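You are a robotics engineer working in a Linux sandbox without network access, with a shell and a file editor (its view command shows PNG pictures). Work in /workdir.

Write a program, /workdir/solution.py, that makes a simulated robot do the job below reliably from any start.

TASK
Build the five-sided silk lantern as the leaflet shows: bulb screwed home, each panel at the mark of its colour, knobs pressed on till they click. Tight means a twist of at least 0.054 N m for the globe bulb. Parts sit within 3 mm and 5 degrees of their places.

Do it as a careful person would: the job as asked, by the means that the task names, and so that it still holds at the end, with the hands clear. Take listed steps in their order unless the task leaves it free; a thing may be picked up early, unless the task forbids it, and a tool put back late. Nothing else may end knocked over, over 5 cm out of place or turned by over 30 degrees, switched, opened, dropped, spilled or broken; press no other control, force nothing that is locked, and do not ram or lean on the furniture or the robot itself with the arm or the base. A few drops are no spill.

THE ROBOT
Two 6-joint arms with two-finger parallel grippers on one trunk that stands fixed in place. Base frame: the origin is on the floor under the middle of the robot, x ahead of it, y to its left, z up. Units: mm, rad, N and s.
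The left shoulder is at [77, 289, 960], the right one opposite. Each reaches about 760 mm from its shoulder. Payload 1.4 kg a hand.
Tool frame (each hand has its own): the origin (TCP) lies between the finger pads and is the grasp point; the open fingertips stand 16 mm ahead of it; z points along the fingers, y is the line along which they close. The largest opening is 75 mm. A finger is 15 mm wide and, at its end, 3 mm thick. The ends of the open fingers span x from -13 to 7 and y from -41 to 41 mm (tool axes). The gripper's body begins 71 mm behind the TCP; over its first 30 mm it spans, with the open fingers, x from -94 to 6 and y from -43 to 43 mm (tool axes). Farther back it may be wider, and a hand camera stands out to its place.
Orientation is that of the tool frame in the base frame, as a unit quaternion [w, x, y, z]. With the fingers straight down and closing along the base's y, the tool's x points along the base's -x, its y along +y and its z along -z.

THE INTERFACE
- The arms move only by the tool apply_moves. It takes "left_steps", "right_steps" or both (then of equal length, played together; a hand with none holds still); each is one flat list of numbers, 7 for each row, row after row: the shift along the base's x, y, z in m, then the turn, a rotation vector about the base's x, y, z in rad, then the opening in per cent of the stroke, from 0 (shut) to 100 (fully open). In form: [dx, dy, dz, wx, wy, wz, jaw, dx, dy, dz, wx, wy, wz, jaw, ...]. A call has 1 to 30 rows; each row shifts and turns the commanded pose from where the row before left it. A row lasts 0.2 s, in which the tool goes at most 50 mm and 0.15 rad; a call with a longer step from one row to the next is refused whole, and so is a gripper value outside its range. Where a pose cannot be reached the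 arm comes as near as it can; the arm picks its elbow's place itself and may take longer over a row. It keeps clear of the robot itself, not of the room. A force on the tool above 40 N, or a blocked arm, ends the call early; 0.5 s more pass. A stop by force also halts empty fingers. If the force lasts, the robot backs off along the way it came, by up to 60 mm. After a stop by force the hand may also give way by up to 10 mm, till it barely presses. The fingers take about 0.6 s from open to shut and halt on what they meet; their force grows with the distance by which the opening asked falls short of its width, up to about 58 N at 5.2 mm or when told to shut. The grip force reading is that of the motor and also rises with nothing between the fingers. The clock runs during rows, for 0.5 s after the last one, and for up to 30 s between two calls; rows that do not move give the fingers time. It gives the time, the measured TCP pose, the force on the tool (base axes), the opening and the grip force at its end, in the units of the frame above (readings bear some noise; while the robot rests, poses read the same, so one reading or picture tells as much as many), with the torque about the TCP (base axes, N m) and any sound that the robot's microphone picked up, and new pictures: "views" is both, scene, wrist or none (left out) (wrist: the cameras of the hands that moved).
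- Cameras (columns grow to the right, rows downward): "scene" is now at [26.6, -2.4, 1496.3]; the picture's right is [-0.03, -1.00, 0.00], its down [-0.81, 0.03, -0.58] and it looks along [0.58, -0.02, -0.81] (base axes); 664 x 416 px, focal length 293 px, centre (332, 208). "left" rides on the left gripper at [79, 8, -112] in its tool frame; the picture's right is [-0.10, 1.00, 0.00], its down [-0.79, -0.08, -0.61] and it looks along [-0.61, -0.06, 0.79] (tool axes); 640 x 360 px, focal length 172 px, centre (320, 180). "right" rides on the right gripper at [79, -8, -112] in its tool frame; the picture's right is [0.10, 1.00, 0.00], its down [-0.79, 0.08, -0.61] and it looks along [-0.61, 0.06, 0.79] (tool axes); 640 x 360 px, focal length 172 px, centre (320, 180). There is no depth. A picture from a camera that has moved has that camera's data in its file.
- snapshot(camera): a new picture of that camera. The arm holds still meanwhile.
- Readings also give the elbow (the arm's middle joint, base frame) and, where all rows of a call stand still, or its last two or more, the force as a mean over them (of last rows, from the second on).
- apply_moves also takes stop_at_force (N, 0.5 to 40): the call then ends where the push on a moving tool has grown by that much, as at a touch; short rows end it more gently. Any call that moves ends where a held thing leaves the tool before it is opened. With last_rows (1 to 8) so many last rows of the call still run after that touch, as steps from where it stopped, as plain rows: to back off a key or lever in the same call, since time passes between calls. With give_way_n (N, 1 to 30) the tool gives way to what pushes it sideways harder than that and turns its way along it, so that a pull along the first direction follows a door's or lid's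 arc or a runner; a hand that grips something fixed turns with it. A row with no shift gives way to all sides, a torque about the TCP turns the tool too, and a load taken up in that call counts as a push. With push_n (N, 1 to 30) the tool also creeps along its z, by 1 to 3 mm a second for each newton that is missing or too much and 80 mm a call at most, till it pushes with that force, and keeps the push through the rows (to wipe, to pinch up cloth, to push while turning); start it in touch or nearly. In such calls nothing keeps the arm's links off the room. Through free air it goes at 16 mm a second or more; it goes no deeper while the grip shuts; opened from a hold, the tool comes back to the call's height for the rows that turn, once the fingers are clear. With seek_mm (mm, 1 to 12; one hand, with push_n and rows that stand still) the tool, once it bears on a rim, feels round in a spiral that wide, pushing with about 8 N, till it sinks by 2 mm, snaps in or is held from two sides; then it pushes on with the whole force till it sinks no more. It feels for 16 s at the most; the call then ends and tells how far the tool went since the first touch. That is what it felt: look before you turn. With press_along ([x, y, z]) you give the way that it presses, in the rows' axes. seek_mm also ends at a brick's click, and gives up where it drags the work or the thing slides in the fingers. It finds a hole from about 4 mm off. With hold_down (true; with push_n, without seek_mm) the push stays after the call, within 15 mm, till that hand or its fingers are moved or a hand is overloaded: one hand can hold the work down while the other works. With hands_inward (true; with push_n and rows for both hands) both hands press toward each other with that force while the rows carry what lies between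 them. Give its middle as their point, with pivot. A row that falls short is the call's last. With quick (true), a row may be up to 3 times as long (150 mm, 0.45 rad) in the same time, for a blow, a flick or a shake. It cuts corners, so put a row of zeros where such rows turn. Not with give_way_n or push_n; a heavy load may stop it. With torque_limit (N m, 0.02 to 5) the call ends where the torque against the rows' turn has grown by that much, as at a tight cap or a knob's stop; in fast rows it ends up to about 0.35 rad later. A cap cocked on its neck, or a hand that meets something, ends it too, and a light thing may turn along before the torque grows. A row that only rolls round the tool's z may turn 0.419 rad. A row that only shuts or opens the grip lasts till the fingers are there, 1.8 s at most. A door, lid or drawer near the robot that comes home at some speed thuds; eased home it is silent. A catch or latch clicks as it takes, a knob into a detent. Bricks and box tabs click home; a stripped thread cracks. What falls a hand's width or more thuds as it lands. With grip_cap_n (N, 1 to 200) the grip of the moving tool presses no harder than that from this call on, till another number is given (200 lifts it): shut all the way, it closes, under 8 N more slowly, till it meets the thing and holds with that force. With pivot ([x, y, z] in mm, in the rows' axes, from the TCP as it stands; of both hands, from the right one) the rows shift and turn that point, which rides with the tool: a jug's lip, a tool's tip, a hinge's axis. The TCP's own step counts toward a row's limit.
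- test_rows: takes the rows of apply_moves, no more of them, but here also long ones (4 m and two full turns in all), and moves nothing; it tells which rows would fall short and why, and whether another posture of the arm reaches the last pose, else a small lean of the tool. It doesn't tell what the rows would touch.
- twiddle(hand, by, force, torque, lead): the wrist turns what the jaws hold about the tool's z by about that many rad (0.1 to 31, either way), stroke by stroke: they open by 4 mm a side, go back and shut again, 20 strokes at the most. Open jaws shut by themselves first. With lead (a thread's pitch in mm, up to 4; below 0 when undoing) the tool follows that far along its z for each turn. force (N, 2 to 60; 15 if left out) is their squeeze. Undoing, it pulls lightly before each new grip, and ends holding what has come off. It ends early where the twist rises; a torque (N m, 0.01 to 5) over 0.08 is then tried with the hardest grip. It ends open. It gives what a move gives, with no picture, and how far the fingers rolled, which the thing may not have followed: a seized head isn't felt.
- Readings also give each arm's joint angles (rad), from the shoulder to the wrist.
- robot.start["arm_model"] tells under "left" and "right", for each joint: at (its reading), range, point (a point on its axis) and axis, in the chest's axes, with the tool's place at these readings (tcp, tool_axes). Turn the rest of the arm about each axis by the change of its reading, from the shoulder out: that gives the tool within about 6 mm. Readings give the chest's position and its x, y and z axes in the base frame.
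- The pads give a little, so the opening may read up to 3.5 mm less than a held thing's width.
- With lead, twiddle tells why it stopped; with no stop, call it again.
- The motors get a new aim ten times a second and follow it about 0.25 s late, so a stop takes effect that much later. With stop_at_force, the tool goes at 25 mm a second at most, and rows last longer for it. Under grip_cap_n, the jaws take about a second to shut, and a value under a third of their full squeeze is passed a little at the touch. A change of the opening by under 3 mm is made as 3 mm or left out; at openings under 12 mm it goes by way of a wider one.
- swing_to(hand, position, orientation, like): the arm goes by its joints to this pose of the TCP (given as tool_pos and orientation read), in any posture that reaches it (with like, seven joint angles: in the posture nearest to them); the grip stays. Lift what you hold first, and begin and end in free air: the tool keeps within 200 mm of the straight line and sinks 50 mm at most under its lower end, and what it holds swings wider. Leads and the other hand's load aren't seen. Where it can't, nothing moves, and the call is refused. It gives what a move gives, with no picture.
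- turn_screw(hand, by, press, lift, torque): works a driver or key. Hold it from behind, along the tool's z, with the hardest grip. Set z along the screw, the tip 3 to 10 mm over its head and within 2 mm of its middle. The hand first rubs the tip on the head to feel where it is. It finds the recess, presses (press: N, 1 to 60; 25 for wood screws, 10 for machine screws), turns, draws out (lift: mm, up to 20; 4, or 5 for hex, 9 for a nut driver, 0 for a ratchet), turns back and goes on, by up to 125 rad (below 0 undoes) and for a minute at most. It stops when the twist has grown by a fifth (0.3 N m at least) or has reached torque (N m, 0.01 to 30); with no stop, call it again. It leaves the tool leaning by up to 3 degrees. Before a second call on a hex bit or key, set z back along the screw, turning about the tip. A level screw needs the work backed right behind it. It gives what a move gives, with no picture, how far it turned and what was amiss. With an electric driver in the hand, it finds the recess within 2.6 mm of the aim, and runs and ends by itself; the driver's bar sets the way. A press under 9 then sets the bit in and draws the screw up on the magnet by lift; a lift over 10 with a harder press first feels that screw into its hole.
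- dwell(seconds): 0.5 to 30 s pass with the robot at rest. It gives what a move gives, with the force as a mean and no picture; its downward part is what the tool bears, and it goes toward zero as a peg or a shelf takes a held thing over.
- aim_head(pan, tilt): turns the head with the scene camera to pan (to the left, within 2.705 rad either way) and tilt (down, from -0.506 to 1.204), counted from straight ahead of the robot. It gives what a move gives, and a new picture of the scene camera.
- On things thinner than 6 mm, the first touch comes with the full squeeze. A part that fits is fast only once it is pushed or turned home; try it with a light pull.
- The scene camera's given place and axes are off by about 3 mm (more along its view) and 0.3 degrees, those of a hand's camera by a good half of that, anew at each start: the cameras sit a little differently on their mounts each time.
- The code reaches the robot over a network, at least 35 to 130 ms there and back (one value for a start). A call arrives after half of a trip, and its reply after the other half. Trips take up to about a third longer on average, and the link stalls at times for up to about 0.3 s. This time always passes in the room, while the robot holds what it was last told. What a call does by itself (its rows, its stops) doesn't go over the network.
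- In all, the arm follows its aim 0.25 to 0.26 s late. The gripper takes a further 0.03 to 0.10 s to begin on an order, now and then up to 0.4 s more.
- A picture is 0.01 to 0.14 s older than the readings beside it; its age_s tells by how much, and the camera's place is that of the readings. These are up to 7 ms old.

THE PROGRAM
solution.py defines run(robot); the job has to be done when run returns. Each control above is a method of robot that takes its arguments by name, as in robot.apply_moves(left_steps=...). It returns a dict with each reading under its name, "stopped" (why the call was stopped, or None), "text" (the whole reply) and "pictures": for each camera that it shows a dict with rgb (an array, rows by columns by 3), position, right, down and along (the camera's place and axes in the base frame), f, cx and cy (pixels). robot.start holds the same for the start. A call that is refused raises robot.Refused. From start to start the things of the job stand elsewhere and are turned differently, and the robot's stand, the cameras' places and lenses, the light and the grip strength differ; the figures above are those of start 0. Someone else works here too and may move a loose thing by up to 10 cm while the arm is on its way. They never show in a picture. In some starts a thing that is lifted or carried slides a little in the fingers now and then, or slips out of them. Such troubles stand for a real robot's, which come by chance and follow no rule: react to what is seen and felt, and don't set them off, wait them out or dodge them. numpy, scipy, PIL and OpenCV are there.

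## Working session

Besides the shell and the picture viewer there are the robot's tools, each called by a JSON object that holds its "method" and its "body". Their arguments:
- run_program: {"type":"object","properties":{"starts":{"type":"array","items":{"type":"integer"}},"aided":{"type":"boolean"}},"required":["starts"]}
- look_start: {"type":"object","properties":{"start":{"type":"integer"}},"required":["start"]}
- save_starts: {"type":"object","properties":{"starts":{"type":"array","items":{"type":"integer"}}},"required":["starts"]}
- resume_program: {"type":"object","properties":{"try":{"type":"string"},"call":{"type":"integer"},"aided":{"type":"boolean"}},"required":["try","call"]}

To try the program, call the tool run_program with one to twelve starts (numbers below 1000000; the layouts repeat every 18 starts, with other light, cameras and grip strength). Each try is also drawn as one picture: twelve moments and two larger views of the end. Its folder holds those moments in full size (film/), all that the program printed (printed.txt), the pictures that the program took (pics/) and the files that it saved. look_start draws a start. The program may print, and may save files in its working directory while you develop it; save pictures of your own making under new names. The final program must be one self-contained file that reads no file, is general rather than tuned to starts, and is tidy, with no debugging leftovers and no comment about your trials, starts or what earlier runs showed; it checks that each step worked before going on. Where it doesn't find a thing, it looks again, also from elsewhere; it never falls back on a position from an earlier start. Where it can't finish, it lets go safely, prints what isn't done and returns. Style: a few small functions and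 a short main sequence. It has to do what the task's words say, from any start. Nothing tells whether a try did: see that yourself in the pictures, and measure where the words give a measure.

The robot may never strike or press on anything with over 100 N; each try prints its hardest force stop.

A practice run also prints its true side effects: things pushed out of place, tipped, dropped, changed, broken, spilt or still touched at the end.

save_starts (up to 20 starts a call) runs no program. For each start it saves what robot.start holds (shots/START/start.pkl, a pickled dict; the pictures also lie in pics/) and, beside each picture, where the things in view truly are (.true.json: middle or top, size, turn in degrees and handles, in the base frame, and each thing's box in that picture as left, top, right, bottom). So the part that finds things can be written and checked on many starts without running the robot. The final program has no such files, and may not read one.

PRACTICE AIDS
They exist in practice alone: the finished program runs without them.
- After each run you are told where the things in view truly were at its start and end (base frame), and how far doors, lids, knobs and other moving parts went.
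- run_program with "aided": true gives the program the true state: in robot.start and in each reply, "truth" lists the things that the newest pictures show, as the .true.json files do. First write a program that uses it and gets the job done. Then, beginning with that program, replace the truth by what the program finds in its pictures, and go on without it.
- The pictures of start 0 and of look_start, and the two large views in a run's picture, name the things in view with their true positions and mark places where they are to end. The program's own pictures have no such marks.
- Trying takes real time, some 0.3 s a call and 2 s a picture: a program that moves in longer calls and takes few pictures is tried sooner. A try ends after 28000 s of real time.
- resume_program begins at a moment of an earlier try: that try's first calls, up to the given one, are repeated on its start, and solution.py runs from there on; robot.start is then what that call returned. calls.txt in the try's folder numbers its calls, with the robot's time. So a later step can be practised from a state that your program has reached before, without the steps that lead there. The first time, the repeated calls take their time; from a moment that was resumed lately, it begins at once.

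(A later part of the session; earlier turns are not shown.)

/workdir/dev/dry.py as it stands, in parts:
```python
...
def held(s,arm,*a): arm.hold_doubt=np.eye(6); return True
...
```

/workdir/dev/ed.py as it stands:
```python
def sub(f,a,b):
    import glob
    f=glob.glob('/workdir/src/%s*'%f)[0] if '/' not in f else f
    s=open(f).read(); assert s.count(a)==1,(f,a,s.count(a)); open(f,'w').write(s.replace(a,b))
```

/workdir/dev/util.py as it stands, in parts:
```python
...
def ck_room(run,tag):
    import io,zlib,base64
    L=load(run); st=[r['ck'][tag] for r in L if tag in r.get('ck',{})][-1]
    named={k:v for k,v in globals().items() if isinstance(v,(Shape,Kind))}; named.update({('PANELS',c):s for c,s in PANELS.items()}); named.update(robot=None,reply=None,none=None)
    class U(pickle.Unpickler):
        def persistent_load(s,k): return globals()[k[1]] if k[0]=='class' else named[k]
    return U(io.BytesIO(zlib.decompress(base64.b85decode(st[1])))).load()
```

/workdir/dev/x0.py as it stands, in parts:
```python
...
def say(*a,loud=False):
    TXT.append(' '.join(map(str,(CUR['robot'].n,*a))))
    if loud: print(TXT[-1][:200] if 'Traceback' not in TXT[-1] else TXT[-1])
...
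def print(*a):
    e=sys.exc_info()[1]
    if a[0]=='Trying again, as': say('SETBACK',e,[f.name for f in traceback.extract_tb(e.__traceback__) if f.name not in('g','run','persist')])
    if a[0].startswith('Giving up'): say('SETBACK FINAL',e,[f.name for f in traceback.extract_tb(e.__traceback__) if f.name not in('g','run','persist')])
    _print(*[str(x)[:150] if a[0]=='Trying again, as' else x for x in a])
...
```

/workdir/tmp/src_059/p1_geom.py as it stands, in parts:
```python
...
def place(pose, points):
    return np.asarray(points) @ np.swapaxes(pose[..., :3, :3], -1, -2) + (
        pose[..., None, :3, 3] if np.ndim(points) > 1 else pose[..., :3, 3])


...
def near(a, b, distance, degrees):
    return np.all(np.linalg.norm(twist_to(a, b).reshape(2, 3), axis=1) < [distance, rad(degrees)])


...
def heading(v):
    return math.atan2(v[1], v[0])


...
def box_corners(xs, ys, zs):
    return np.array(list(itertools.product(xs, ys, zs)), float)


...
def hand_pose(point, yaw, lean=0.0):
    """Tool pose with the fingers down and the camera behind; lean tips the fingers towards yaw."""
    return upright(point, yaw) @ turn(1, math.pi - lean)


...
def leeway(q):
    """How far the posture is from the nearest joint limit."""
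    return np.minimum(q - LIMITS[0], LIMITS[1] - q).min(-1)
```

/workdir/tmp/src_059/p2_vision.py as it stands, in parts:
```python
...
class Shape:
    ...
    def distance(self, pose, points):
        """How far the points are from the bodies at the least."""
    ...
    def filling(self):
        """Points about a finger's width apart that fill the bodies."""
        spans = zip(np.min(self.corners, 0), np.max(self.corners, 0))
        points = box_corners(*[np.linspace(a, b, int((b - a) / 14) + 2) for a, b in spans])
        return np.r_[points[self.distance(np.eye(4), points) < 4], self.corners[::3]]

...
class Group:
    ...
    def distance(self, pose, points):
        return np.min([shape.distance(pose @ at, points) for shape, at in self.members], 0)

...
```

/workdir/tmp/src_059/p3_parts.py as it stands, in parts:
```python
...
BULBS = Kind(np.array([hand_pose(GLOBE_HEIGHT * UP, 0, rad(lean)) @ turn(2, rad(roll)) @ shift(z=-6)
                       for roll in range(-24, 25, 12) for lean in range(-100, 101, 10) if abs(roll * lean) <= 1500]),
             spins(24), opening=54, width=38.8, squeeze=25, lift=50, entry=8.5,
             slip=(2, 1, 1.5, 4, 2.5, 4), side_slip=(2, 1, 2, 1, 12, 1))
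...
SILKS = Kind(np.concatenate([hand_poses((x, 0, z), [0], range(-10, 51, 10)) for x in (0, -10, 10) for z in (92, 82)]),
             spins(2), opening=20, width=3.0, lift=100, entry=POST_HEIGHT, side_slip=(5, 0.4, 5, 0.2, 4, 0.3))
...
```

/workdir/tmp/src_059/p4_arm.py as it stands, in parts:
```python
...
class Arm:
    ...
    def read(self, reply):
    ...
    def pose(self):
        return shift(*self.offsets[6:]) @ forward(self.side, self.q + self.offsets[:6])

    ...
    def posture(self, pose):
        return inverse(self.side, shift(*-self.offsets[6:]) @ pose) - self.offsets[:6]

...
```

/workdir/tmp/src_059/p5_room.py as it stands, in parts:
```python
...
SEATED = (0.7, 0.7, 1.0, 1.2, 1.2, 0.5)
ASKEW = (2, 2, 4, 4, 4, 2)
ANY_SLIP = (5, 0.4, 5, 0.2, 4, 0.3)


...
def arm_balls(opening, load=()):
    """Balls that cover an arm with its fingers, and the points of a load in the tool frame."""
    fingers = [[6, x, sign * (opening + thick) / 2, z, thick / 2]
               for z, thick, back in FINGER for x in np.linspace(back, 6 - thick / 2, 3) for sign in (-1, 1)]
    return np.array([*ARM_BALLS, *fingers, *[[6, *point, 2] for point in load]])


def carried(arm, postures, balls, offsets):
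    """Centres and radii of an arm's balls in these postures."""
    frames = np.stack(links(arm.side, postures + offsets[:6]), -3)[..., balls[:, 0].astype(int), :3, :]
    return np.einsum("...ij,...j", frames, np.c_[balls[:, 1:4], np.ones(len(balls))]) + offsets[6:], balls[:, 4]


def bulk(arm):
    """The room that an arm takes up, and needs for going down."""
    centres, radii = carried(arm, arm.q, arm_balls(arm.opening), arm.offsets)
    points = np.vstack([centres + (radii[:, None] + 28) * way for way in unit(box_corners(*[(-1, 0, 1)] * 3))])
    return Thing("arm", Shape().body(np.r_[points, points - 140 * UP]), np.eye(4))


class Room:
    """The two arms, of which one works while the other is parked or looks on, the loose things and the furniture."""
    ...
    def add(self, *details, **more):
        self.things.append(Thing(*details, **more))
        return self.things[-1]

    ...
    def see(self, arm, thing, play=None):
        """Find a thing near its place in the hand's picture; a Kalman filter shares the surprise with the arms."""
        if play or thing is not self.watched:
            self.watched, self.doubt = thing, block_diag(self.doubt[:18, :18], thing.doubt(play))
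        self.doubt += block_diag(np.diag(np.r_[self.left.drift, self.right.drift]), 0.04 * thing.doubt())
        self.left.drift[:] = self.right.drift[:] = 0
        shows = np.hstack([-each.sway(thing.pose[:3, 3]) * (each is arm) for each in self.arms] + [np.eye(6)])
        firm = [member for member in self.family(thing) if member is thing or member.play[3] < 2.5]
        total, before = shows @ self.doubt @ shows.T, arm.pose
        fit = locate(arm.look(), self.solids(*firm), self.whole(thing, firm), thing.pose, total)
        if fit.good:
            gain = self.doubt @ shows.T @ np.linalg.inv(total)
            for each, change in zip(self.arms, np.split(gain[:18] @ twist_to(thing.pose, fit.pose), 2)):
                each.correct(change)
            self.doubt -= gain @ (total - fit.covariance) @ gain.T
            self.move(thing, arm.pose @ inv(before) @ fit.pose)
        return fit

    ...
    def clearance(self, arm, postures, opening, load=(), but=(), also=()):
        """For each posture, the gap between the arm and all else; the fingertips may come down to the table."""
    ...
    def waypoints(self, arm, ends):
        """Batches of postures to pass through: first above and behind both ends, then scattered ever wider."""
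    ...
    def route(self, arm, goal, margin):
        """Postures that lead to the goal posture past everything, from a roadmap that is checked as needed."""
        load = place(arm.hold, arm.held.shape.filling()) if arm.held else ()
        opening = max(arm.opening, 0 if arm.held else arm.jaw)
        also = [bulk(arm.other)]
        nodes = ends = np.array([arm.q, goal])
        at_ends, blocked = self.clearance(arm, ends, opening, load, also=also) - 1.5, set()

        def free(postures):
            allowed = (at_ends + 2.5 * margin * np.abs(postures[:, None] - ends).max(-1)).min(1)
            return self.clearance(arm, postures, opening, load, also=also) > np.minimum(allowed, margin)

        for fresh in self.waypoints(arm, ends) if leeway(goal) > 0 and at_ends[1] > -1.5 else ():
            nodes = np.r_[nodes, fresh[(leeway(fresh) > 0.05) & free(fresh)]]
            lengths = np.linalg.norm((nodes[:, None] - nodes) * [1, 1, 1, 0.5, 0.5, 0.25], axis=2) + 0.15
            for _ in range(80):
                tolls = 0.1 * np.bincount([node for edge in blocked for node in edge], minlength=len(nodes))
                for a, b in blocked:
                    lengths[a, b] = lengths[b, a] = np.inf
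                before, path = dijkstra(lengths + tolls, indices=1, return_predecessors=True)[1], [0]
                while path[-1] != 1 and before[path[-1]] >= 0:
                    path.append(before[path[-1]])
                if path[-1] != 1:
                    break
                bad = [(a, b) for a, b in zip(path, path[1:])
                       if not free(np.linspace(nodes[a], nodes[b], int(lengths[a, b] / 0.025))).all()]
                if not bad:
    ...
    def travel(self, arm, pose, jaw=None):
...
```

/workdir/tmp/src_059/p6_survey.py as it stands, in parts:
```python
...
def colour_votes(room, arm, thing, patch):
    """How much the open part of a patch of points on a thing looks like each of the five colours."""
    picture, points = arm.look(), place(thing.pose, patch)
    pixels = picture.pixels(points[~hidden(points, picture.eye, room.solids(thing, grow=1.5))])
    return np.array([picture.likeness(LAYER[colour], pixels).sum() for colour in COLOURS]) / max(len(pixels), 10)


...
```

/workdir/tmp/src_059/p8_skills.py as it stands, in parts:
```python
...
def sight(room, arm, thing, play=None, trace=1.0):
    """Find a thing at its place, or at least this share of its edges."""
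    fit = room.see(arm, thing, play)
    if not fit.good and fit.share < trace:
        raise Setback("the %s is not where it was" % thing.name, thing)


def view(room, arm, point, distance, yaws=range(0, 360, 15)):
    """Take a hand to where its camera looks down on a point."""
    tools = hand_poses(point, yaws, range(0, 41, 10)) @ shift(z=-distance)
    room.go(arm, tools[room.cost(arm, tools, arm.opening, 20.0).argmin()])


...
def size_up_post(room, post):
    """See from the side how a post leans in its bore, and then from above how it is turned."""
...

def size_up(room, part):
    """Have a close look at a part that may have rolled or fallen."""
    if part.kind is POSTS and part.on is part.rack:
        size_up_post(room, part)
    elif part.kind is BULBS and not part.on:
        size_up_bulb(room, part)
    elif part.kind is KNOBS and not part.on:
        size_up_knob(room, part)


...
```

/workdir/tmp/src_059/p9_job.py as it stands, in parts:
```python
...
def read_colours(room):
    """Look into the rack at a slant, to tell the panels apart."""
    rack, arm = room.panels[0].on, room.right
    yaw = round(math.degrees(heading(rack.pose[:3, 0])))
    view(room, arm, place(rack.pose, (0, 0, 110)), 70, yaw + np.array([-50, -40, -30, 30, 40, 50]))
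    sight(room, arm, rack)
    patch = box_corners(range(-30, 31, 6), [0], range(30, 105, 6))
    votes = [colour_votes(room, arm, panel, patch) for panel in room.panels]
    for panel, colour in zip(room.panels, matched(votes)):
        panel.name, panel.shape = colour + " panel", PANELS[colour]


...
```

```bash
cd /workdir/dev; cat > t.py <<'EOF'
from ed import sub
sub('p5', '''        """Postures that lead to the goal posture past everything, from a roadmap that is checked as needed."""
        load = place(arm.hold, arm.held.shape.filling()) if arm.held else ()
        opening = max(arm.opening, 0 if arm.held else arm.jaw)
        also = [bulk(arm.other)]
        nodes = ends = np.array([arm.q, goal])
        at_ends, blocked = self.clearance(arm, ends, opening, load, also=also) - 1.5, set()

        def free(postures):
            allowed = (at_ends + 2.5 * margin * np.abs(postures[:, None] - ends).max(-1)).min(1)
            return self.clearance(arm, postures, opening, load, also=also) > np.minimum(allowed, margin)

        for fresh in self.waypoints(arm, ends) if leeway(goal) > 0 and at_ends[1] > -1.5 else ():
''', '''        """Postures that lead to the goal posture past everything, from a roadmap that is checked as needed.

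        Near its ends the way may be as close to the things, and to the other arm, as these ends are."""
        def gaps(postures):
            centres, radii = carried(arm, postures, arm_balls(opening, load), arm.offsets)
            to_other = (other.shape.distance(other.pose, centres) - radii).min(-1)
            return np.c_[self.clearance(arm, postures, opening, load), to_other]

        def free(postures):
            allowed = (at_ends + 2.5 * margin * np.abs(postures[:, None] - ends).max(-1, keepdims=True)).min(1)
            return np.all(gaps(postures) > np.minimum(allowed, margin), 1)

        load = place(arm.hold, arm.held.shape.filling()) if arm.held else ()
        opening, other = max(arm.opening, 0 if arm.held else arm.jaw), bulk(arm.other)
        nodes = ends = np.array([arm.q, goal])
        at_ends, blocked = gaps(ends) - 1.5, set()
        for fresh in self.waypoints(arm, ends) if leeway(goal) > 0 and at_ends[1].min() > -1.5 else ():
''')
EOF
python t.py; cat > t.py <<'EOF'
from util import *
old={}
exec(compile(''.join(open(f).read() for f in sorted(glob.glob('/workdir/tmp/src_059/p*.py'))),'old','exec'),old)
for key in ('62:304','62:303','62:212'):
    L=load(key); tags=[t for r in L for t in r.get('ck',{})]
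    for tag in tags:
        room=ck_room(key,tag)
        for arm in room.arms:
            if arm.name in room.parked: continue
            goal=arm.posture(hand_pose((225,470*arm.side,990),0))
            out=[]
            for fn in (old['Room'].route, Room.route):
                worst=[]; t=time.time()
                for seed in range(3):
                    room.random=np.random.default_rng(seed)
                    for m in (16.,8.):
                        p=fn(room,arm,goal,m)
                        if p is not None: break
                    if p is None: worst.append(None); continue
                    q=np.vstack([np.linspace(a,b,40) for a,b in zip([arm.q,*p],p)])
                    worst.append((m,len(p),round(room.clearance(arm,q,arm.opening).min(),1)))
                out.append((worst,round(time.time()-t,1)))
            b=room.clearance(arm,arm.q[None],arm.opening,also=[bulk(arm.other)])[0]
            print(key,tag,arm.name,'start',round(room.clearance(arm,arm.q[None],arm.opening)[0],1),round(b,1),*out)
EOF
python t.py 2>&1 | sed 's/np.float64//g' | head -80
```

```text
62:304 s1 right start 85.7 85.7 ([(16.0, 1, (32.6)), (16.0, 1, (32.6)), (16.0, 1, (32.6))], 0.1) ([(16.0, 1, (32.6)), (16.0, 1, (32.6)), (16.0, 1, (32.6))], 0.1)
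62:304 s2 right start 45.7 45.7 ([(16.0, 1, (33.1)), (16.0, 1, (33.1)), (16.0, 1, (33.1))], 0.1) ([(16.0, 1, (33.1)), (16.0, 1, (33.1)), (16.0, 1, (33.1))], 0.1)
62:304 s3 right start 33.0 33.0 ([(16.0, 2, (32.6)), (16.0, 2, (32.6)), (16.0, 2, (32.6))], 0.3) ([(16.0, 2, (32.6)), (16.0, 2, (32.6)), (16.0, 2, (32.6))], 0.3)
62:304 s4 left start 25.8 -33.2 ([(16.0, 2, (-17.7)), (16.0, 2, (-0.5)), (16.0, 2, (-11.6))], 6.6) ([(8.0, 2, (12.0)), (8.0, 2, (14.8)), (8.0, 2, (15.6))], 38.0)
62:304 s4 right start 34.3 34.3 ([(16.0, 1, (25.9)), (16.0, 1, (25.9)), (16.0, 1, (25.9))], 0.1) ([(16.0, 1, (25.9)), (16.0, 1, (25.9)), (16.0, 1, (25.9))], 0.1)
62:304 s5 right start 27.7 27.7 ([(16.0, 1, (27.7)), (16.0, 1, (27.7)), (16.0, 1, (27.7))], 0.1) ([(16.0, 1, (27.7)), (16.0, 1, (27.7)), (16.0, 1, (27.7))], 0.1)
62:304 s6 right start 14.1 14.1 ([(16.0, 2, (13.5)), (16.0, 2, (13.5)), (16.0, 2, (13.5))], 0.3) ([(16.0, 2, (13.5)), (16.0, 2, (13.5)), (16.0, 2, (13.5))], 0.3)
62:304 s7 right start 13.9 13.9 ([(16.0, 2, (13.9)), (16.0, 2, (13.9)), (16.0, 2, (13.9))], 0.3) ([(16.0, 2, (13.9)), (16.0, 2, (13.9)), (16.0, 2, (13.9))], 0.3)
62:304 s8 right start 15.0 15.0 ([(16.0, 1, (15.0)), (16.0, 1, (15.0)), (16.0, 1, (15.0))], 0.1) ([(16.0, 1, (15.0)), (16.0, 1, (15.0)), (16.0, 1, (15.0))], 0.1)
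62:304 s9 right start 16.3 16.3 ([(16.0, 2, (15.6)), (16.0, 2, (15.6)), (16.0, 2, (15.6))], 0.3) ([(16.0, 2, (15.6)), (16.0, 2, (15.6)), (16.0, 2, (15.6))], 0.3)
62:304 s10 right start 13.9 13.9 ([(16.0, 2, (13.6)), (16.0, 2, (13.6)), (16.0, 2, (13.6))], 0.3) ([(16.0, 2, (13.6)), (16.0, 2, (13.6)), (16.0, 2, (13.6))], 0.3)
62:304 s11 right start 17.3 17.3 ([(16.0, 2, (17.3)), (16.0, 2, (17.3)), (16.0, 2, (17.3))], 0.3) ([(16.0, 2, (17.3)), (16.0, 2, (17.3)), (16.0, 2, (17.3))], 0.3)
62:304 s12 right start 10.9 10.9 ([(16.0, 2, (10.9)), (16.0, 2, (10.9)), (16.0, 2, (10.9))], 0.3) ([(16.0, 2, (10.9)), (16.0, 2, (10.9)), (16.0, 2, (10.9))], 0.3)
62:304 s13 right start 17.5 17.5 ([(16.0, 2, (17.5)), (16.0, 2, (17.5)), (16.0, 2, (17.5))], 0.3) ([(16.0, 2, (17.5)), (16.0, 2, (17.5)), (16.0, 2, (17.5))], 0.3)
62:304 s14 right start 17.3 17.3 ([(16.0, 2, (17.3)), (16.0, 2, (17.3)), (16.0, 2, (17.3))], 0.3) ([(16.0, 2, (17.3)), (16.0, 2, (17.3)), (16.0, 2, (17.3))], 0.3)
62:304 s15 right start 9.5 9.5 ([(16.0, 2, (9.5)), (16.0, 2, (9.5)), (16.0, 2, (9.5))], 0.3) ([(16.0, 2, (9.5)), (16.0, 2, (9.5)), (16.0, 2, (9.5))], 0.3)
62:304 s16 left start 37.5 37.5 ([(16.0, 1, (37.5)), (16.0, 1, (37.5)), (16.0, 1, (37.5))], 0.1) ([(16.0, 1, (37.5)), (16.0, 1, (37.5)), (16.0, 1, (37.5))], 0.1)
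62:304 s17 left start 39.4 39.4 ([(16.0, 1, (38.4)), (16.0, 1, (38.4)), (16.0, 1, (38.4))], 0.1) ([(16.0, 1, (38.4)), (16.0, 1, (38.4)), (16.0, 1, (38.4))], 0.1)
62:304 s18 left start 37.9 37.9 ([(16.0, 1, (37.0)), (16.0, 1, (37.0)), (16.0, 1, (37.0))], 0.1) ([(16.0, 1, (37.0)), (16.0, 1, (37.0)), (16.0, 1, (37.0))], 0.1)
62:304 s19 left start 40.7 40.7 ([(16.0, 1, (40.3)), (16.0, 1, (40.3)), (16.0, 1, (40.3))], 0.1) ([(16.0, 1, (40.3)), (16.0, 1, (40.3)), (16.0, 1, (40.3))], 0.1)
62:304 s20 right start 44.9 44.9 ([(16.0, 1, (41.6)), (16.0, 1, (41.6)), (16.0, 1, (41.6))], 0.1) ([(16.0, 1, (41.6)), (16.0, 1, (41.6)), (16.0, 1, (41.6))], 0.1)
62:304 s21 right start 39.3 39.3 ([(16.0, 1, (38.4)), (16.0, 1, (38.4)), (16.0, 1, (38.4))], 0.1) ([(16.0, 1, (38.4)), (16.0, 1, (38.4)), (16.0, 1, (38.4))], 0.1)
62:303 s1 right start 68.7 68.7 ([(16.0, 1, (34.2)), (16.0, 1, (34.2)), (16.0, 1, (34.2))], 0.1) ([(16.0, 1, (34.2)), (16.0, 1, (34.2)), (16.0, 1, (34.2))], 0.1)
62:303 s2 right start 46.0 46.0 ([(16.0, 1, (32.4)), (16.0, 1, (32.4)), (16.0, 1, (32.4))], 0.1) ([(16.0, 1, (32.4)), (16.0, 1, (32.4)), (16.0, 1, (32.4))], 0.1)
62:303 s3 right start 36.0 36.0 ([(16.0, 2, (33.0)), (16.0, 2, (33.0)), (16.0, 2, (33.0))], 0.3) ([(16.0, 2, (33.0)), (16.0, 2, (33.0)), (16.0, 2, (33.0))], 0.3)
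62:303 s4 left start 26.9 26.9 ([(16.0, 1, (26.9)), (16.0, 1, (26.9)), (16.0, 1, (26.9))], 0.1) ([(16.0, 1, (26.9)), (16.0, 1, (26.9)), (16.0, 1, (26.9))], 0.1)
62:303 s4 right start 45.6 45.6 ([(16.0, 1, (24.8)), (16.0, 1, (24.8)), (16.0, 1, (24.8))], 0.1) ([(16.0, 1, (24.8)), (16.0, 1, (24.8)), (16.0, 1, (24.8))], 0.1)
62:303 s5 right start 28.7 28.7 ([(16.0, 1, (24.5)), (16.0, 1, (24.5)), (16.0, 1, (24.5))], 0.1) ([(16.0, 1, (24.5)), (16.0, 1, (24.5)), (16.0, 1, (24.5))], 0.1)
62:303 s6 right start 12.4 12.4 ([(16.0, 1, (12.4)), (16.0, 1, (12.4)), (16.0, 1, (12.4))], 0.1) ([(16.0, 1, (12.4)), (16.0, 1, (12.4)), (16.0, 1, (12.4))], 0.1)
62:303 s7 right start 12.7 12.7 ([(16.0, 2, (12.6)), (16.0, 2, (12.6)), (16.0, 2, (12.6))], 0.3) ([(16.0, 2, (12.6)), (16.0, 2, (12.6)), (16.0, 2, (12.6))], 0.3)
62:303 s8 right start 13.2 13.2 ([(16.0, 1, (13.2)), (16.0, 1, (13.2)), (16.0, 1, (13.2))], 0.1) ([(16.0, 1, (13.2)), (16.0, 1, (13.2)), (16.0, 1, (13.2))], 0.1)
62:303 s9 right start 14.2 14.2 ([(16.0, 2, (14.2)), (16.0, 2, (14.2)), (16.0, 2, (14.2))], 0.3) ([(16.0, 2, (14.2)), (16.0, 2, (14.2)), (16.0, 2, (14.2))], 0.3)
62:303 s10 right start 16.2 16.2 ([(16.0, 1, (16.2)), (16.0, 1, (16.2)), (16.0, 1, (16.2))], 0.1) ([(16.0, 1, (16.2)), (16.0, 1, (16.2)), (16.0, 1, (16.2))], 0.1)
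62:303 s11 right start 11.7 11.7 ([(16.0, 2, (11.7)), (16.0, 2, (11.7)), (16.0, 2, (11.7))], 0.3) ([(16.0, 2, (11.7)), (16.0, 2, (11.7)), (16.0, 2, (11.7))], 0.3)
62:303 s12 right start 18.2 18.2 ([(16.0, 2, (18.2)), (16.0, 2, (18.2)), (16.0, 2, (18.2))], 0.3) ([(16.0, 2, (18.2)), (16.0, 2, (18.2)), (16.0, 2, (18.2))], 0.3)
62:303 s13 right start 10.1 10.1 ([(16.0, 2, (9.9)), (16.0, 2, (9.9)), (16.0, 2, (9.9))], 0.3) ([(16.0, 2, (9.9)), (16.0, 2, (9.9)), (16.0, 2, (9.9))], 0.4)
62:303 s14 right start 18.0 18.0 ([(16.0, 1, (18.0)), (16.0, 1, (18.0)), (16.0, 1, (18.0))], 0.1) ([(16.0, 1, (18.0)), (16.0, 1, (18.0)), (16.0, 1, (18.0))], 0.1)
62:303 s15 right start 18.4 18.4 ([(16.0, 2, (18.4)), (16.0, 2, (18.4)), (16.0, 2, (18.4))], 0.3) ([(16.0, 2, (18.4)), (16.0, 2, (18.4)), (16.0, 2, (18.4))], 0.3)
62:303 s16 left start 40.2 40.2 ([(16.0, 1, (38.4)), (16.0, 1, (38.4)), (16.0, 1, (38.4))], 0.1) ([(16.0, 1, (38.4)), (16.0, 1, (38.4)), (16.0, 1, (38.4))], 0.1)
62:303 s17 left start 38.5 38.5 ([(16.0, 1, (38.0)), (16.0, 1, (38.0)), (16.0, 1, (38.0))], 0.1) ([(16.0, 1, (38.0)), (16.0, 1, (38.0)), (16.0, 1, (38.0))], 0.1)
62:303 s18 left start 38.0 38.0 ([(16.0, 1, (38.0)), (16.0, 1, (38.0)), (16.0, 1, (38.0))], 0.1) ([(16.0, 1, (38.0)), (16.0, 1, (38.0)), (16.0, 1, (38.0))], 0.1)
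62:303 s19 right start 37.9 37.9 ([(16.0, 1, (32.5)), (16.0, 1, (32.5)), (16.0, 1, (32.5))], 0.1) ([(16.0, 1, (32.5)), (16.0, 1, (32.5)), (16.0, 1, (32.5))], 0.1)
62:303 s20 right start 35.4 35.4 ([(16.0, 1, (35.4)), (16.0, 1, (35.4)), (16.0, 1, (35.4))], 0.1) ([(16.0, 1, (35.4)), (16.0, 1, (35.4)), (16.0, 1, (35.4))], 0.1)
62:303 s21 right start 39.0 39.0 ([(16.0, 1, (39.0)), (16.0, 1, (39.0)), (16.0, 1, (39.0))], 0.1) ([(16.0, 1, (39.0)), (16.0, 1, (39.0)), (16.0, 1, (39.0))], 0.1)
62:212 s1 right start 82.2 82.2 ([(16.0, 1, (33.3)), (16.0, 1, (33.3)), (16.0, 1, (33.3))], 0.1) ([(16.0, 1, (33.3)), (16.0, 1, (33.3)), (16.0, 1, (33.3))], 0.1)
62:212 s2 right start 48.0 48.0 ([(16.0, 1, (32.1)), (16.0, 1, (32.1)), (16.0, 1, (32.1))], 0.1) ([(16.0, 1, (32.1)), (16.0, 1, (32.1)), (16.0, 1, (32.1))], 0.1)
62:212 s3 right start 33.9 33.9 ([(16.0, 2, (33.2)), (16.0, 2, (33.2)), (16.0, 2, (33.2))], 0.2) ([(16.0, 2, (33.2)), (16.0, 2, (33.2)), (16.0, 2, (33.2))], 0.3)
62:212 s4 left start 23.6 23.6 ([(16.0, 1, (23.6)), (16.0, 1, (23.6)), (16.0, 1, (23.6))], 0.1) ([(16.0, 1, (23.6)), (16.0, 1, (23.6)), (16.0, 1, (23.6))], 0.1)
62:212 s4 right start 31.9 31.9 ([(16.0, 1, (25.4)), (16.0, 1, (25.4)), (16.0, 1, (25.4))], 0.1) ([(16.0, 1, (25.4)), (16.0, 1, (25.4)), (16.0, 1, (25.4))], 0.1)
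62:212 s5 right start 28.4 28.4 ([(16.0, 1, (25.2)), (16.0, 1, (25.2)), (16.0, 1, (25.2))], 0.1) ([(16.0, 1, (25.2)), (16.0, 1, (25.2)), (16.0, 1, (25.2))], 0.1)
62:212 s6 right start 14.2 14.2 ([(16.0, 1, (14.2)), (16.0, 1, (14.2)), (16.0, 1, (14.2))], 0.1) ([(16.0, 1, (14.2)), (16.0, 1, (14.2)), (16.0, 1, (14.2))], 0.1)
62:212 s7 right start 13.8 13.8 ([(16.0, 2, (13.8)), (16.0, 2, (13.8)), (16.0, 2, (13.8))], 0.3) ([(16.0, 2, (13.8)), (16.0, 2, (13.8)), (16.0, 2, (13.8))], 0.3)
62:212 s8 right start 16.6 16.6 ([(16.0, 2, (16.4)), (16.0, 2, (16.4)), (16.0, 2, (16.4))], 0.2) ([(16.0, 2, (16.4)), (16.0, 2, (16.4)), (16.0, 2, (16.4))], 0.2)
62:212 s9 left start 38.4 30.0 ([(16.0, 1, (32.4)), (16.0, 1, (32.4)), (16.0, 1, (32.4))], 0.1) ([(16.0, 1, (32.4)), (16.0, 1, (32.4)), (16.0, 1, (32.4))], 0.1)
62:212 s9 right start 20.4 20.4 ([(16.0, 1, (18.0)), (16.0, 1, (18.0)), (16.0, 1, (18.0))], 0.1) ([(16.0, 1, (18.0)), (16.0, 1, (18.0)), (16.0, 1, (18.0))], 0.1)
62:212 s10 right start 16.6 16.6 ([(16.0, 2, (16.4)), (16.0, 2, (16.4)), (16.0, 2, (16.4))], 0.3) ([(16.0, 2, (16.4)), (16.0, 2, (16.4)), (16.0, 2, (16.4))], 0.3)
62:212 s11 right start 6.0 6.0 ([(16.0, 2, (6.0)), (16.0, 2, (6.0)), (16.0, 2, (6.0))], 0.3) ([(16.0, 2, (6.0)), (16.0, 2, (6.0)), (16.0, 2, (6.0))], 0.3)
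62:212 s12 right start 10.3 10.3 ([(16.0, 2, (10.3)), (16.0, 2, (10.3)), (16.0, 2, (10.3))], 0.3) ([(16.0, 2, (10.3)), (16.0, 2, (10.3)), (16.0, 2, (10.3))], 0.3)
62:212 s13 right start 18.2 18.2 ([(16.0, 1, (17.2)), (16.0, 1, (17.2)), (16.0, 1, (17.2))], 0.1) ([(16.0, 1, (17.2)), (16.0, 1, (17.2)), (16.0, 1, (17.2))], 0.1)
62:212 s14 right start 18.0 18.0 ([(16.0, 2, (18.0)), (16.0, 2, (18.0)), (16.0, 2, (18.0))], 0.3) ([(16.0, 2, (18.0)), (16.0, 2, (18.0)), (16.0, 2, (18.0))], 0.3)
62:212 s15 right start 11.8 11.8 ([(16.0, 2, (11.8)), (16.0, 2, (11.8)), (16.0, 2, (11.8))], 0.3) ([(16.0, 2, (11.8)), (16.0, 2, (11.8)), (16.0, 2, (11.8))], 0.3)
62:212 s16 left start 36.5 36.5 ([(16.0, 1, (36.0)), (16.0, 1, (36.0)), (16.0, 1, (36.0))], 0.1) ([(16.0, 1, (36.0)), (16.0, 1, (36.0)), (16.0, 1, (36.0))], 0.1)
62:212 s17 left start 36.4 36.4 ([(16.0, 1, (34.7)), (16.0, 1, (34.7)), (16.0, 1, (34.7))], 0.1) ([(16.0, 1, (34.7)), (16.0, 1, (34.7)), (16.0, 1, (34.7))], 0.1)
62:212 s18 right start 44.8 44.8 ([(16.0, 1, (44.8)), (16.0, 1, (44.8)), (16.0, 1, (44.8))], 0.1) ([(16.0, 1, (44.8)), (16.0, 1, (44.8)), (16.0, 1, (44.8))], 0.1)
62:212 s19 right start 42.0 42.0 ([(16.0, 1, (41.5)), (16.0, 1, (41.5)), (16.0, 1, (41.5))], 0.1) ([(16.0, 1, (41.5)), (16.0, 1, (41.5)), (16.0, 1, (41.5))], 0.1)
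62:212 s20 right start 39.5 39.5 ([(16.0, 1, (39.5)), (16.0, 1, (39.5)), (16.0, 1, (39.5))], 0.1) ([(16.0, 1, (39.5)), (16.0, 1, (39.5)), (16.0, 1, (39.5))], 0.1)
62:212 s21 left start 40.0 40.0 ([(16.0, 1, (38.9)), (16.0, 1, (38.9)), (16.0, 1, (38.9))], 0.1) ([(16.0, 1, (38.9)), (16.0, 1, (38.9)), (16.0, 1, (38.9))], 0.1)
```

```bash
cd /workdir; grep -n "parked" src/*.py dev/x0.py dev/e20.py dev/smoke.py dev/dry.py; sed -n '/^class Fit/,$p' src/p2_vision.py; cat dev/e20.py; cat dev/mk.sh; cat dev/dryall.sh
```

```text
src/p5_room.py:70:    """The two arms, of which one works while the other is parked or looks on, the loose things and the furniture."""
src/p5_room.py:76:        self.parked, self.watched, self.doubt = set(), None, np.zeros((24, 24))
src/p5_room.py:210:        if arm.name not in self.parked:
src/p5_room.py:212:            self.parked.add(arm.name)
src/p5_room.py:220:                self.parked.discard(arm.name)
src/p8_skills.py:195:    if host and arm.other.name not in room.parked and room.see(arm.other, host).good:
dev/dry.py:49:    t=time.time(); room=saved_room(s); marks=room.marks; names=[p.name.split()[0] for p in room.panels]; d=Dry(room,room.robot.start); room.robot=room.left.robot=room.right.robot=d; room.parked=set(); OUT.clear()
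class Fit:
    """A shape's pose fitted to the edges in a picture, held near an expected pose; other solids may hide it in part.

    Glare and blur make all edges seem to lie a little in or out, which is a seventh unknown (in pixels)."""
    EDGE_NOISE, EDGE_BIAS = 0.5, 0.3

    def __init__(self, picture, others, shape, expected, covariance, start=None, reaches=REACHES):
        self.pose = expected if start is None else start
        prior = np.linalg.inv(block_diag(covariance, self.EDGE_BIAS ** 2))
        for reach in reaches:
            rows, gaps, quality, light = self.measure(picture, others, shape, reach)
            step, off = np.zeros(7), np.r_[twist_to(self.pose, expected), 0]
            for _ in range(5):
                misfit = gaps - rows @ step
                weights = (quality > 0.08) / (1 + (misfit / (0.3 * reach)) ** 2) ** 2 / self.EDGE_NOISE ** 2
                information = rows.T * weights @ rows + prior
                step = np.linalg.solve(information, rows.T @ (weights * gaps) + prior @ off)
            self.pose = nudged(self.pose, step[:6])
        self.covariance = np.linalg.inv(information)[:6, :6]
        self.information = np.linalg.inv(self.covariance) - prior[:6, :6]
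        agree = (quality > 0.08) & (np.abs(misfit) < 0.6)
        self.count, self.share = agree.sum(), agree.sum() / max(np.maximum(light, agree).sum(), 14)
        self.good = self.share > (0.33 if self.count > 80 else 0.4)

    def measure(self, picture, others, shape, reach):
        points, tangents, layers = shape.outline(self.pose, picture.eye, others)
        pixels, normals = picture.outward(points, tangents)
        keep = picture.contains(pixels)
        if not keep.any():
            return np.zeros((0, 7)), *np.zeros((3, 0))
        points, pixels, normals = points[keep], pixels[keep], normals[keep]
        depth = (points - picture.eye) @ picture.pose[:3, 2]
        pull = np.c_[normals * picture.focal, -((pixels - picture.centre) * normals).sum(1)] / depth[:, None]
        pull = pull @ picture.pose[:3, :3].T
        rows = np.c_[pull, np.cross(points - self.pose[:3, 3], pull), np.ones(len(pull))]
        return (rows, *picture.find_edges(pixels, normals, layers[keep], reach))


def _after(r,room,f):
    if f.__name__.startswith(('set','screw','place')): report(room,f.__name__.split('_')[1])
    checkpoint(room,'s%d'%CUR.setdefault('k',0)); CUR['k']+=1
    if f is place_base: say('  slid off by',fmt(twist_to(CUR['goal'],room.base.pose)*DEG),fmt(panel_costs(room,room.base.pose)))
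    if f in (get_bearings,read_colours): say(room.marks,[p.name for p in room.panels])
    if f is stand_down: say('ALL DONE' if all(k.seated for k in room.knobs) else 'STOOD DOWN')
wrap('screwing_plan',None,lambda r,room: say('  screw',r[0].name,*r[1:]))
wrap('work_place',None,lambda r,room: (CUR.__setitem__('goal',r),say('  work place',fmt(r[:3,3]),fmt(twist_to(room.base.pose,r)*DEG),fmt(panel_costs(room,r)))))
wrap('size_up',lambda room,b: CUR.__setitem__('b',b.pose),lambda r,room,b: say('  size_up',fmt(twist_to(CUR['b'],b.pose)*DEG)))
wrap('take_aim',None,lambda r,room,arm,*a,**k: relp(arm,CUR['seat'](),'aimed') if CUR.get('seat') else None)
wrap('persist',None,_after)
run=guard(run)
#!/bin/bash
# mk.sh eN [run tag]
cd /workdir; cat src/p*.py dev/x0.py dev/$1.py > solution.py
if [ -n "$2" ]; then python - "$2" "$3" >> solution.py <<'PY'
import sys,pickle,glob
n,_,st=sys.argv[1].partition(':')
for r in pickle.load(open(glob.glob(f'/workdir/runs/{int(n):03d}_start{st or "*"}/log.pkl')[0],'rb')):
    if sys.argv[2] in r.get('ck',{}): s=r['ck'][sys.argv[2]]
print('STATE=',repr(s)); print('resume at call',s[0],file=sys.stderr)
PY
fi
python -c "import ast;ast.parse(open('solution.py').read())"
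export OMP_NUM_THREADS=1; cd /workdir/dev
(python dry.py 0 1 2 3 4 5 6 7 8 > ../tmp/d1.txt 2>&1 &  python dry.py 9 10 11 12 13 14 15 16 17 > ../tmp/d2.txt 2>&1; wait); cat ../tmp/d1.txt ../tmp/d2.txt | sed -E 's/ [a-z]{2}:[lr]0\.[0-9]\([0-9>]*\)/./g' | cut -c1-520
```

```bash
cd /workdir; cat dev/x0.py; nproc
```

```text
# ---- experiment helpers
import sys,pickle,io,base64,zlib,time,traceback
np.set_printoptions(precision=1,suppress=True,linewidth=200)
LOG=[]; CUR={}
DEG=np.array([1,1,1,57.3,57.3,57.3])
def fmt(v): return '['+' '.join('%.1f'%x for x in v)+']'
TXT=[]
def say(*a,loud=False):
    TXT.append(' '.join(map(str,(CUR['robot'].n,*a))))
    if loud: print(TXT[-1][:200] if 'Traceback' not in TXT[-1] else TXT[-1])
class Rec:
    """robot wrapper that logs"""
    def __init__(s,robot): s._r=robot; s.start=robot.start; s.Refused=robot.Refused; s.n=0; s.truth=robot.start.get('truth'); LOG.append(dict(robot.start,call='start',n=0)); CUR['robot']=s
    def __getattr__(s,k):
        f=getattr(s._r,k)
        def g(**kw):
            r=f(**kw); s.n+=1
            if r.get('truth'): s.truth=r['truth']
            e=dict(r,call=k,n=s.n,kw={a:b for a,b in kw.items() if 'steps' not in a})
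            e['pictures']={c:dict(p,rgb=cv2.imencode('.png',np.asarray(p['rgb'],np.uint8))[1]) for c,p in r['pictures'].items()}
            LOG.append(e)
            extra=[l for l in r['text'].split('\n') if l and not l.startswith(('time','left_','right_','chest','head','left joints','right joints','stops so far'))]
            if r.get('stopped') or (extra and k not in('snapshot','aim_head')): say('  [%s]'%k,r.get('stopped') or '',*extra,loud=True)
            return r
        return g
def things(T,name): return [t for t in T or [] if name in t['name']]
def truth_base(t): return upright(t['centre'],rad(t['yaw']+90))@shift(-10.13,0,-30)
def save(): pickle.dump(LOG,open('log.pkl','wb')); open('say.txt','w').write('\n'.join(TXT)+'\n')
def guard(f):
    def run(robot):
        try: f(Rec(robot))
        except Setback as e: say('SETBACK',e,[f.name for f in traceback.extract_tb(e.__traceback__) if f.name not in('g','run')],loud=True)
        except Exception: say(traceback.format_exc()[-1000:],loud=True)
        finally: save()
    return run
_locate=locate; _fi=Fit.__init__
def _fi2(s,*a,**k): _fi(s,*a,**k); CUR.setdefault('fits',[]).append(s); del CUR['fits'][:-8]
Fit.__init__=_fi2
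def locate(pic,oth,shape,expected,cov,*a,**k):
    f=_locate(pic,oth,shape,expected,cov,*a,**k); CUR['fit']=(f,[(pic,oth)],shape,expected); CUR['cov']=cov; return f
_pi=Picture.__init__
def _pi2(s,data):
    _pi(s,data); s.entry=next((r for r in reversed(LOG) if r['pictures']),None)
Picture.__init__=_pi2
def _logfit(tag,own=None):
    f,views,shape,E=CUR['fit']; names={id(v):k for k,v in _named().items()}
    for pic,oth in views:
        e=pic.entry
        e.setdefault('fits',[]).append((tag,pic.pixels(shape.outline(f.pose,pic.eye,oth)[0]),pic.pixels(shape.outline(E,pic.eye,oth)[0]))); e['cam']=pic.pose.copy()
        e.setdefault('refit',[]).append(dict(tag=tag,members=[(names.get(id(m)),at) for m,at in getattr(shape,'members',[(shape,np.eye(4))])],E=E,cov=CUR['cov'],others=[o.astype(np.float32) for o in oth],cam=pic.pose.copy(),pose=f.pose,share=f.share,count=f.count,mates=[p.entry['n'] for p,_ in views]))
    d=twist_to(E,f.pose) if own is None else twist_to(inv(own)@E,inv(own)@f.pose)
    say('   ',tag,'%d/%.2f'%(f.count,f.share),fmt(d*DEG),'' if f.good else 'BAD')
_see,_held=Room.see,Room.see_held
def see(s,arm,thing,*a,**k):
    r=_see(s,arm,thing,*a,**k); _logfit(arm.name[0]+' see '+thing.name); return r
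def see_held(s,arm,looker,*a,**k):
    CUR['fits']=[]; r=_held(s,arm,looker,*a,**k)
    if r: CUR['fit']=(min(CUR['fits'],key=lambda f:np.abs(f.pose-arm.pose@arm.hold).sum()),*CUR['fit'][1:])
    _logfit(looker.name[0]+' held '+arm.held.name,arm.pose); return r
Room.see,Room.see_held=see,see_held
def wrap(name,before=None,after=None,owner=None):
    f=getattr(owner,name) if owner else globals()[name]
    def g(*a,**k):
        if before: before(*a,**k)
        r=f(*a,**k)
        if after: after(r,*a,**k)
        return r
    setattr(owner,name,g) if owner else globals().__setitem__(name,g)
lean=lambda P: round(math.degrees(math.acos(np.clip(-P[2,2],-1,1))))
wrap('take',lambda room,part,m: say('HOLDING' if m.arm.held else 'TAKE',part.name,m.arm.name,'cost %.1f'%m.cost,'lean',lean(m.start@m.grasp),lean(m.end@m.grasp),fmt(m.start[:3,3])),lambda r,room,part,m: say('  gripped',m.arm.opening,fmt(twist_to(inv(m.grasp),m.arm.hold)*DEG),'F',fmt(m.arm.force)))
def relp(arm,seat,tag):
    t=twist_to(np.eye(4),inv(seat)@arm.pose@arm.hold)*DEG; say('  ',tag,fmt(t),'F',fmt(seat[:3,:3].T@arm.force),'o',arm.opening); return t[2]
wrap('enter',lambda room,arm,host,at,*a: CUR.__setitem__('seat',lambda: host.pose@at))
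def _rel(tag): return lambda r,arm,*a,**k: relp(arm,CUR['seat'](),tag) if arm.held and CUR.get('seat') is not None else None
wrap('glide',None,_rel('glide'),Arm); wrap('stir',None,_rel('STIR'),Arm); wrap('bear',None,_rel('bear'),Arm); wrap('dip',None,_rel('dip'),Arm); wrap('settle',None,_rel('settle'),Arm)
wrap('let_go',lambda *a,**k: CUR.__setitem__('seat',None))
_follow=Arm.follow
def follow(s,postures,push=0.0,**k):
    q0,a0=s.q,s.aim
    try: _follow(s,postures,push,**k)
    finally: LOG[-1]['follow']=dict(arm=s.name,q0=q0,aim0=a0,goal=np.array(postures),aim=s.aim,q=s.q,push=push,force=s.force,held=s.held and s.held.name)
Arm.follow=follow
def _named():
    out={k:v for k,v in globals().items() if isinstance(v,(Shape,Kind))}
    for k,v in list(globals().items()):
        if isinstance(v,dict) and k.isupper() and k!='CUR': out.update({(k,c):s for c,s in v.items() if isinstance(s,Shape)})
    return out
def checkpoint(room,tag):
    names={id(v):k for k,v in _named().items()}; names[id(room.robot)]='robot'
    if LOG[-1]['call']=='snapshot': room.left.read(room.robot.dwell(seconds=0.5))
    class P(pickle.Pickler):
        def persistent_id(s,o):
            if isinstance(o,type) and o.__name__ in globals() and globals()[o.__name__] is o and o.__module__==Room.__module__: return ('class',o.__name__)
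            if isinstance(o,dict) and 'pictures' in o: return 'reply'
            if isinstance(o,Picture): return 'none'
            return names.get(id(o))
    buf=io.BytesIO(); P(buf).dump(room); LOG[-1].setdefault('ck',{})[tag]=(room.robot.n,base64.b85encode(zlib.compress(buf.getvalue()))); say('CHECKPOINT',tag)
def restore(robot):
    named=_named(); named.update(robot=robot,reply=robot.start,none=None)
    class U(pickle.Unpickler):
        def persistent_load(s,k): return globals()[k[1]] if k[0]=='class' else named[k]
    robot.n=STATE[0]; LOG[0]['n']=robot.n
    return U(io.BytesIO(zlib.decompress(base64.b85decode(STATE[1])))).load()
def report(room,key):
    T=room.robot.truth; b=things(T,'base')
    if not b: return
    B=truth_base(b[0])
    say('   truth',*['%s %s y%d t%s;'%(t['name'].split()[0 if 'panel' in t['name'] else -1],fmt(place(inv(B),np.array(t['centre']))),wrapped(t['yaw']-b[0]['yaw']-90,360),t.get('tilt')) for t in things(T,key) if np.linalg.norm(np.array(t['centre'][:2])-B[:2,3])<110])

_print=print
def print(*a):
    e=sys.exc_info()[1]
    if a[0]=='Trying again, as': say('SETBACK',e,[f.name for f in traceback.extract_tb(e.__traceback__) if f.name not in('g','run','persist')])
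    if a[0].startswith('Giving up'): say('SETBACK FINAL',e,[f.name for f in traceback.extract_tb(e.__traceback__) if f.name not in('g','run','persist')])
    _print(*[str(x)[:150] if a[0]=='Trying again, as' else x for x in a])
_travel=Room.travel
def travel(s,arm,pose,jaw=None):
    try: _travel(s,arm,pose,jaw)
    except Setback as e:
        if 'no way' in str(e): g=arm.posture(pose); say('NOWAY',fmt(arm.q*57.3),fmt(g*57.3),'leeway %.2f'%leeway(g),fmt(s.clearance(arm,np.array([arm.q,g]),arm.opening,place(arm.hold,arm.held.shape.filling()) if arm.held else ())))
        raise
Room.travel=travel
wrap('look_on',None,lambda r,room,arm: say('  witness at',fmt(place(inv(arm.held.pose)@arm.other.pose,arm.other.mount[:3,3])),'lean',lean(arm.other.pose)))
wrap('calibrate',None,lambda r,arm: say('  calibrate',arm.name,CUR['fit'][0].count,'%.2f'%CUR['fit'][0].share,fmt(twist_to(np.eye(4),inv(arm.pose)@CUR['fit'][0].pose)*DEG)),Arm)
wrap('feel_table',lambda arm: CUR.__setitem__('z',arm.offsets[8]),lambda r,arm: say('  table felt dz %.1f'%(arm.offsets[8]-CUR['z']),'F',fmt(arm.force)))
wrap('spot',None,lambda r,room,thing,pic: say('  spot',thing.name,fmt(r.pose[:3,3]),'%.2f'%r.clarity))
2
```

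```bash
cd /workdir/dev; cat > t.py <<'EOF'
from ed import sub
sub('p5', '''        self.parked, self.watched, self.doubt = set(), None, np.zeros((24, 24))
''', '''        self.at_work, self.watched, self.doubt = list(self.arms), None, np.zeros((24, 24))
''')
sub('p5', '''        if arm.name not in self.parked:
            self.travel(arm, hand_pose((225, 470 * arm.side, 990), 0))
            self.parked.add(arm.name)
''', '''        """Take an arm out of the way, but first the other one if that has come after it, to look on."""
        while arm in self.at_work:
            self.travel(self.at_work[-1], hand_pose((225, 470 * self.at_work[-1].side, 990), 0))
            self.at_work.pop()
''')
sub('p5', '''                self.parked.discard(arm.name)
''', '''                if arm not in self.at_work:
                    self.at_work.append(arm)
''')
sub('p8', "arm.other.name not in room.parked", "arm.other in room.at_work")
sub('p5', '''        """Find a thing near its place in the hand's picture; a Kalman filter shares the surprise with the arms."""
''', '''        """Find a thing near its place in the hand's picture; a Kalman filter shares the surprise with the arms.

        A few edges that fit only fairly, and far from that place, are those of something else."""
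''')
sub('p5', '''        if fit.good:
            gain =''', '''        fit.good &= fit.count > 40 or fit.share > 0.7 or near(fit.pose, thing.pose, 15, 360)
        if fit.good:
            gain =''')
sub('p8', '''def size_up(room, part):
''', '''def look_into_rack(room, rack):
    """From above the panels are mere lines: let the right hand look at them at a slant."""
    yaw = round(math.degrees(heading(rack.pose[:3, 0])))
    view(room, room.right, place(rack.pose, (0, 0, 110)), 70, yaw + np.array([-50, -40, -30, 30, 40, 50]))
    sight(room, room.right, rack)


def size_up(room, part):
''')
sub('p8', '''        size_up_post(room, part)
    elif part.kind is BULBS''', '''        size_up_post(room, part)
    elif part.kind is SILKS and part.on is part.rack:
        look_into_rack(room, part.rack)
        sight(room, room.right, part, ALONG_SLOT, trace=0.3)
    elif part.kind is BULBS''')
sub('p5', '''ASKEW = (2, 2, 4, 4, 4, 2)
''', '''ASKEW = (2, 2, 4, 4, 4, 2)
ALONG_SLOT = (10, 1, 0.5, 3, 1, 1)
''')
sub('p9', '''    """Look into the rack at a slant, to tell the panels apart."""
    rack, arm = room.panels[0].on, room.right
    yaw = round(math.degrees(heading(rack.pose[:3, 0])))
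    view(room, arm, place(rack.pose, (0, 0, 110)), 70, yaw + np.array([-50, -40, -30, 30, 40, 50]))
    sight(room, arm, rack)
    patch = box_corners(range(-30, 31, 6), [0], range(30, 105, 6))
    votes = [colour_votes(room, arm, panel, patch) for panel in room.panels]
''', '''    """Tell the panels apart."""
    look_into_rack(room, room.panels[0].rack)
    patch = box_corners(range(-30, 31, 6), [0], range(30, 105, 6))
    votes = [colour_votes(room, room.right, panel, patch) for panel in room.panels]
''')
EOF
python t.py; sed -i 's/room.parked=set()/room.at_work=list(room.arms)/' dry.py; grep -n "def near" -A6 ../src/p1_geom.py; cat smoke.py | head -40
python - <<'EOF'
import glob,re
n=0
for f in sorted(glob.glob('/workdir/runs/0[456]*/say.txt')):
    L=open(f).read().split('\n')
    for i,l in enumerate(L):
        m=re.match(r'(\d+) +([lr]) see (.*?) (\d+)/([\d.]+) \[(.*)\] ?(BAD)?',l)
        if m and not m[7]:
            d=[float(x) for x in m[6].split()]; j=sum(x*x for x in d[:3])**.5
            if int(m[4])<=40 and float(m[5])<=0.7 and j>15 and int(f.split('/')[3][:3])>=50: print(f.split('/')[3],l)
EOF
```

```text
64:def near(a, b, distance, degrees):
65-    return np.all(np.linalg.norm(twist_to(a, b).reshape(2, 3), axis=1) < [distance, rad(degrees)])
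66-
67-
68-def raised(pose, height):
69-    return shift(z=height) @ pose
70-
# replays the replies of an old run (same start) through solution.py until they run out of step
import pickle,sys,cv2,os,runpy
L=pickle.load(open('/workdir/runs/040_start2/log.pkl','rb'))
for r in L:
    for p in r['pictures'].values():
        if p['rgb'].ndim<3: p['rgb']=cv2.imdecode(p['rgb'],1)
class Done(BaseException): pass
class R:
    Refused=KeyError; start=L[0]; k=0
    def __getattr__(s,name):
        def f(**kw):
            for j in range(R.k+1,len(L)):
                if L[j]['call']==name:
                    R.k=j
                    if j>int(sys.argv[1]): raise Done
                    return L[j]
        return f
os.chdir('/workdir/tmp'); g=runpy.run_path('/workdir/solution.py')
try: g['run'](R())
except Done: print('smoke ok',R.k)
054_start88 188     r see bulb 24/0.43 [20.7 28.2 2.6 0.7 -1.5 11.5] 
054_start88 214     l see bulb 26/0.46 [23.5 -22.1 14.5 -1.3 -2.7 11.2] 
054_start88 232     r see bulb 36/0.61 [25.6 -10.9 21.2 2.8 -1.4 -3.4] 
059_start119 494     l see knob 20/0.50 [27.4 4.7 10.4 0.3 -2.4 0.7] 
059_start119 512     l see knob 24/0.60 [20.4 2.1 -1.9 0.1 -1.1 -0.5] 
062_start212 539     l see knob 22/0.57 [24.4 3.1 6.1 0.2 -1.5 -0.1] 
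062_start212 711     l see knob 21/0.66 [25.0 1.9 7.6 0.1 -2.2 -0.3] 
```

```bash
cd /workdir/dev; ls -t e*.py | head -8; grep -l restore e*.py | tail -3; cat $(grep -l restore $(ls -t e*.py) | head -1); ./mk.sh e20; python smoke.py 30
```

```text
e24.py
e23.py
e22.py
e21.py
e20.py
e19.py
ed.py
e17.py
e14.py
e17.py
e18.py
@guard
def run(robot):
    if 'STATE' in globals(): room=restore(robot)
    else: room=Room(robot); survey(room); room.done=0; say([(t.name,round(t.clarity,2)) for t in room.things if t.on is None]); checkpoint(room,'survey')
    for k in range(room.done,len(STEPS)):
        f=STEPS[k]; persist(room,f); room.done=k+1; report(room,f.__name__.split('_')[1]); checkpoint(room,'s%d'%k)
        if f in (get_bearings,read_colours): say(room.marks,[p.name for p in room.panels])
    say('ALL DONE',loud=True)
smoke ok 34
```

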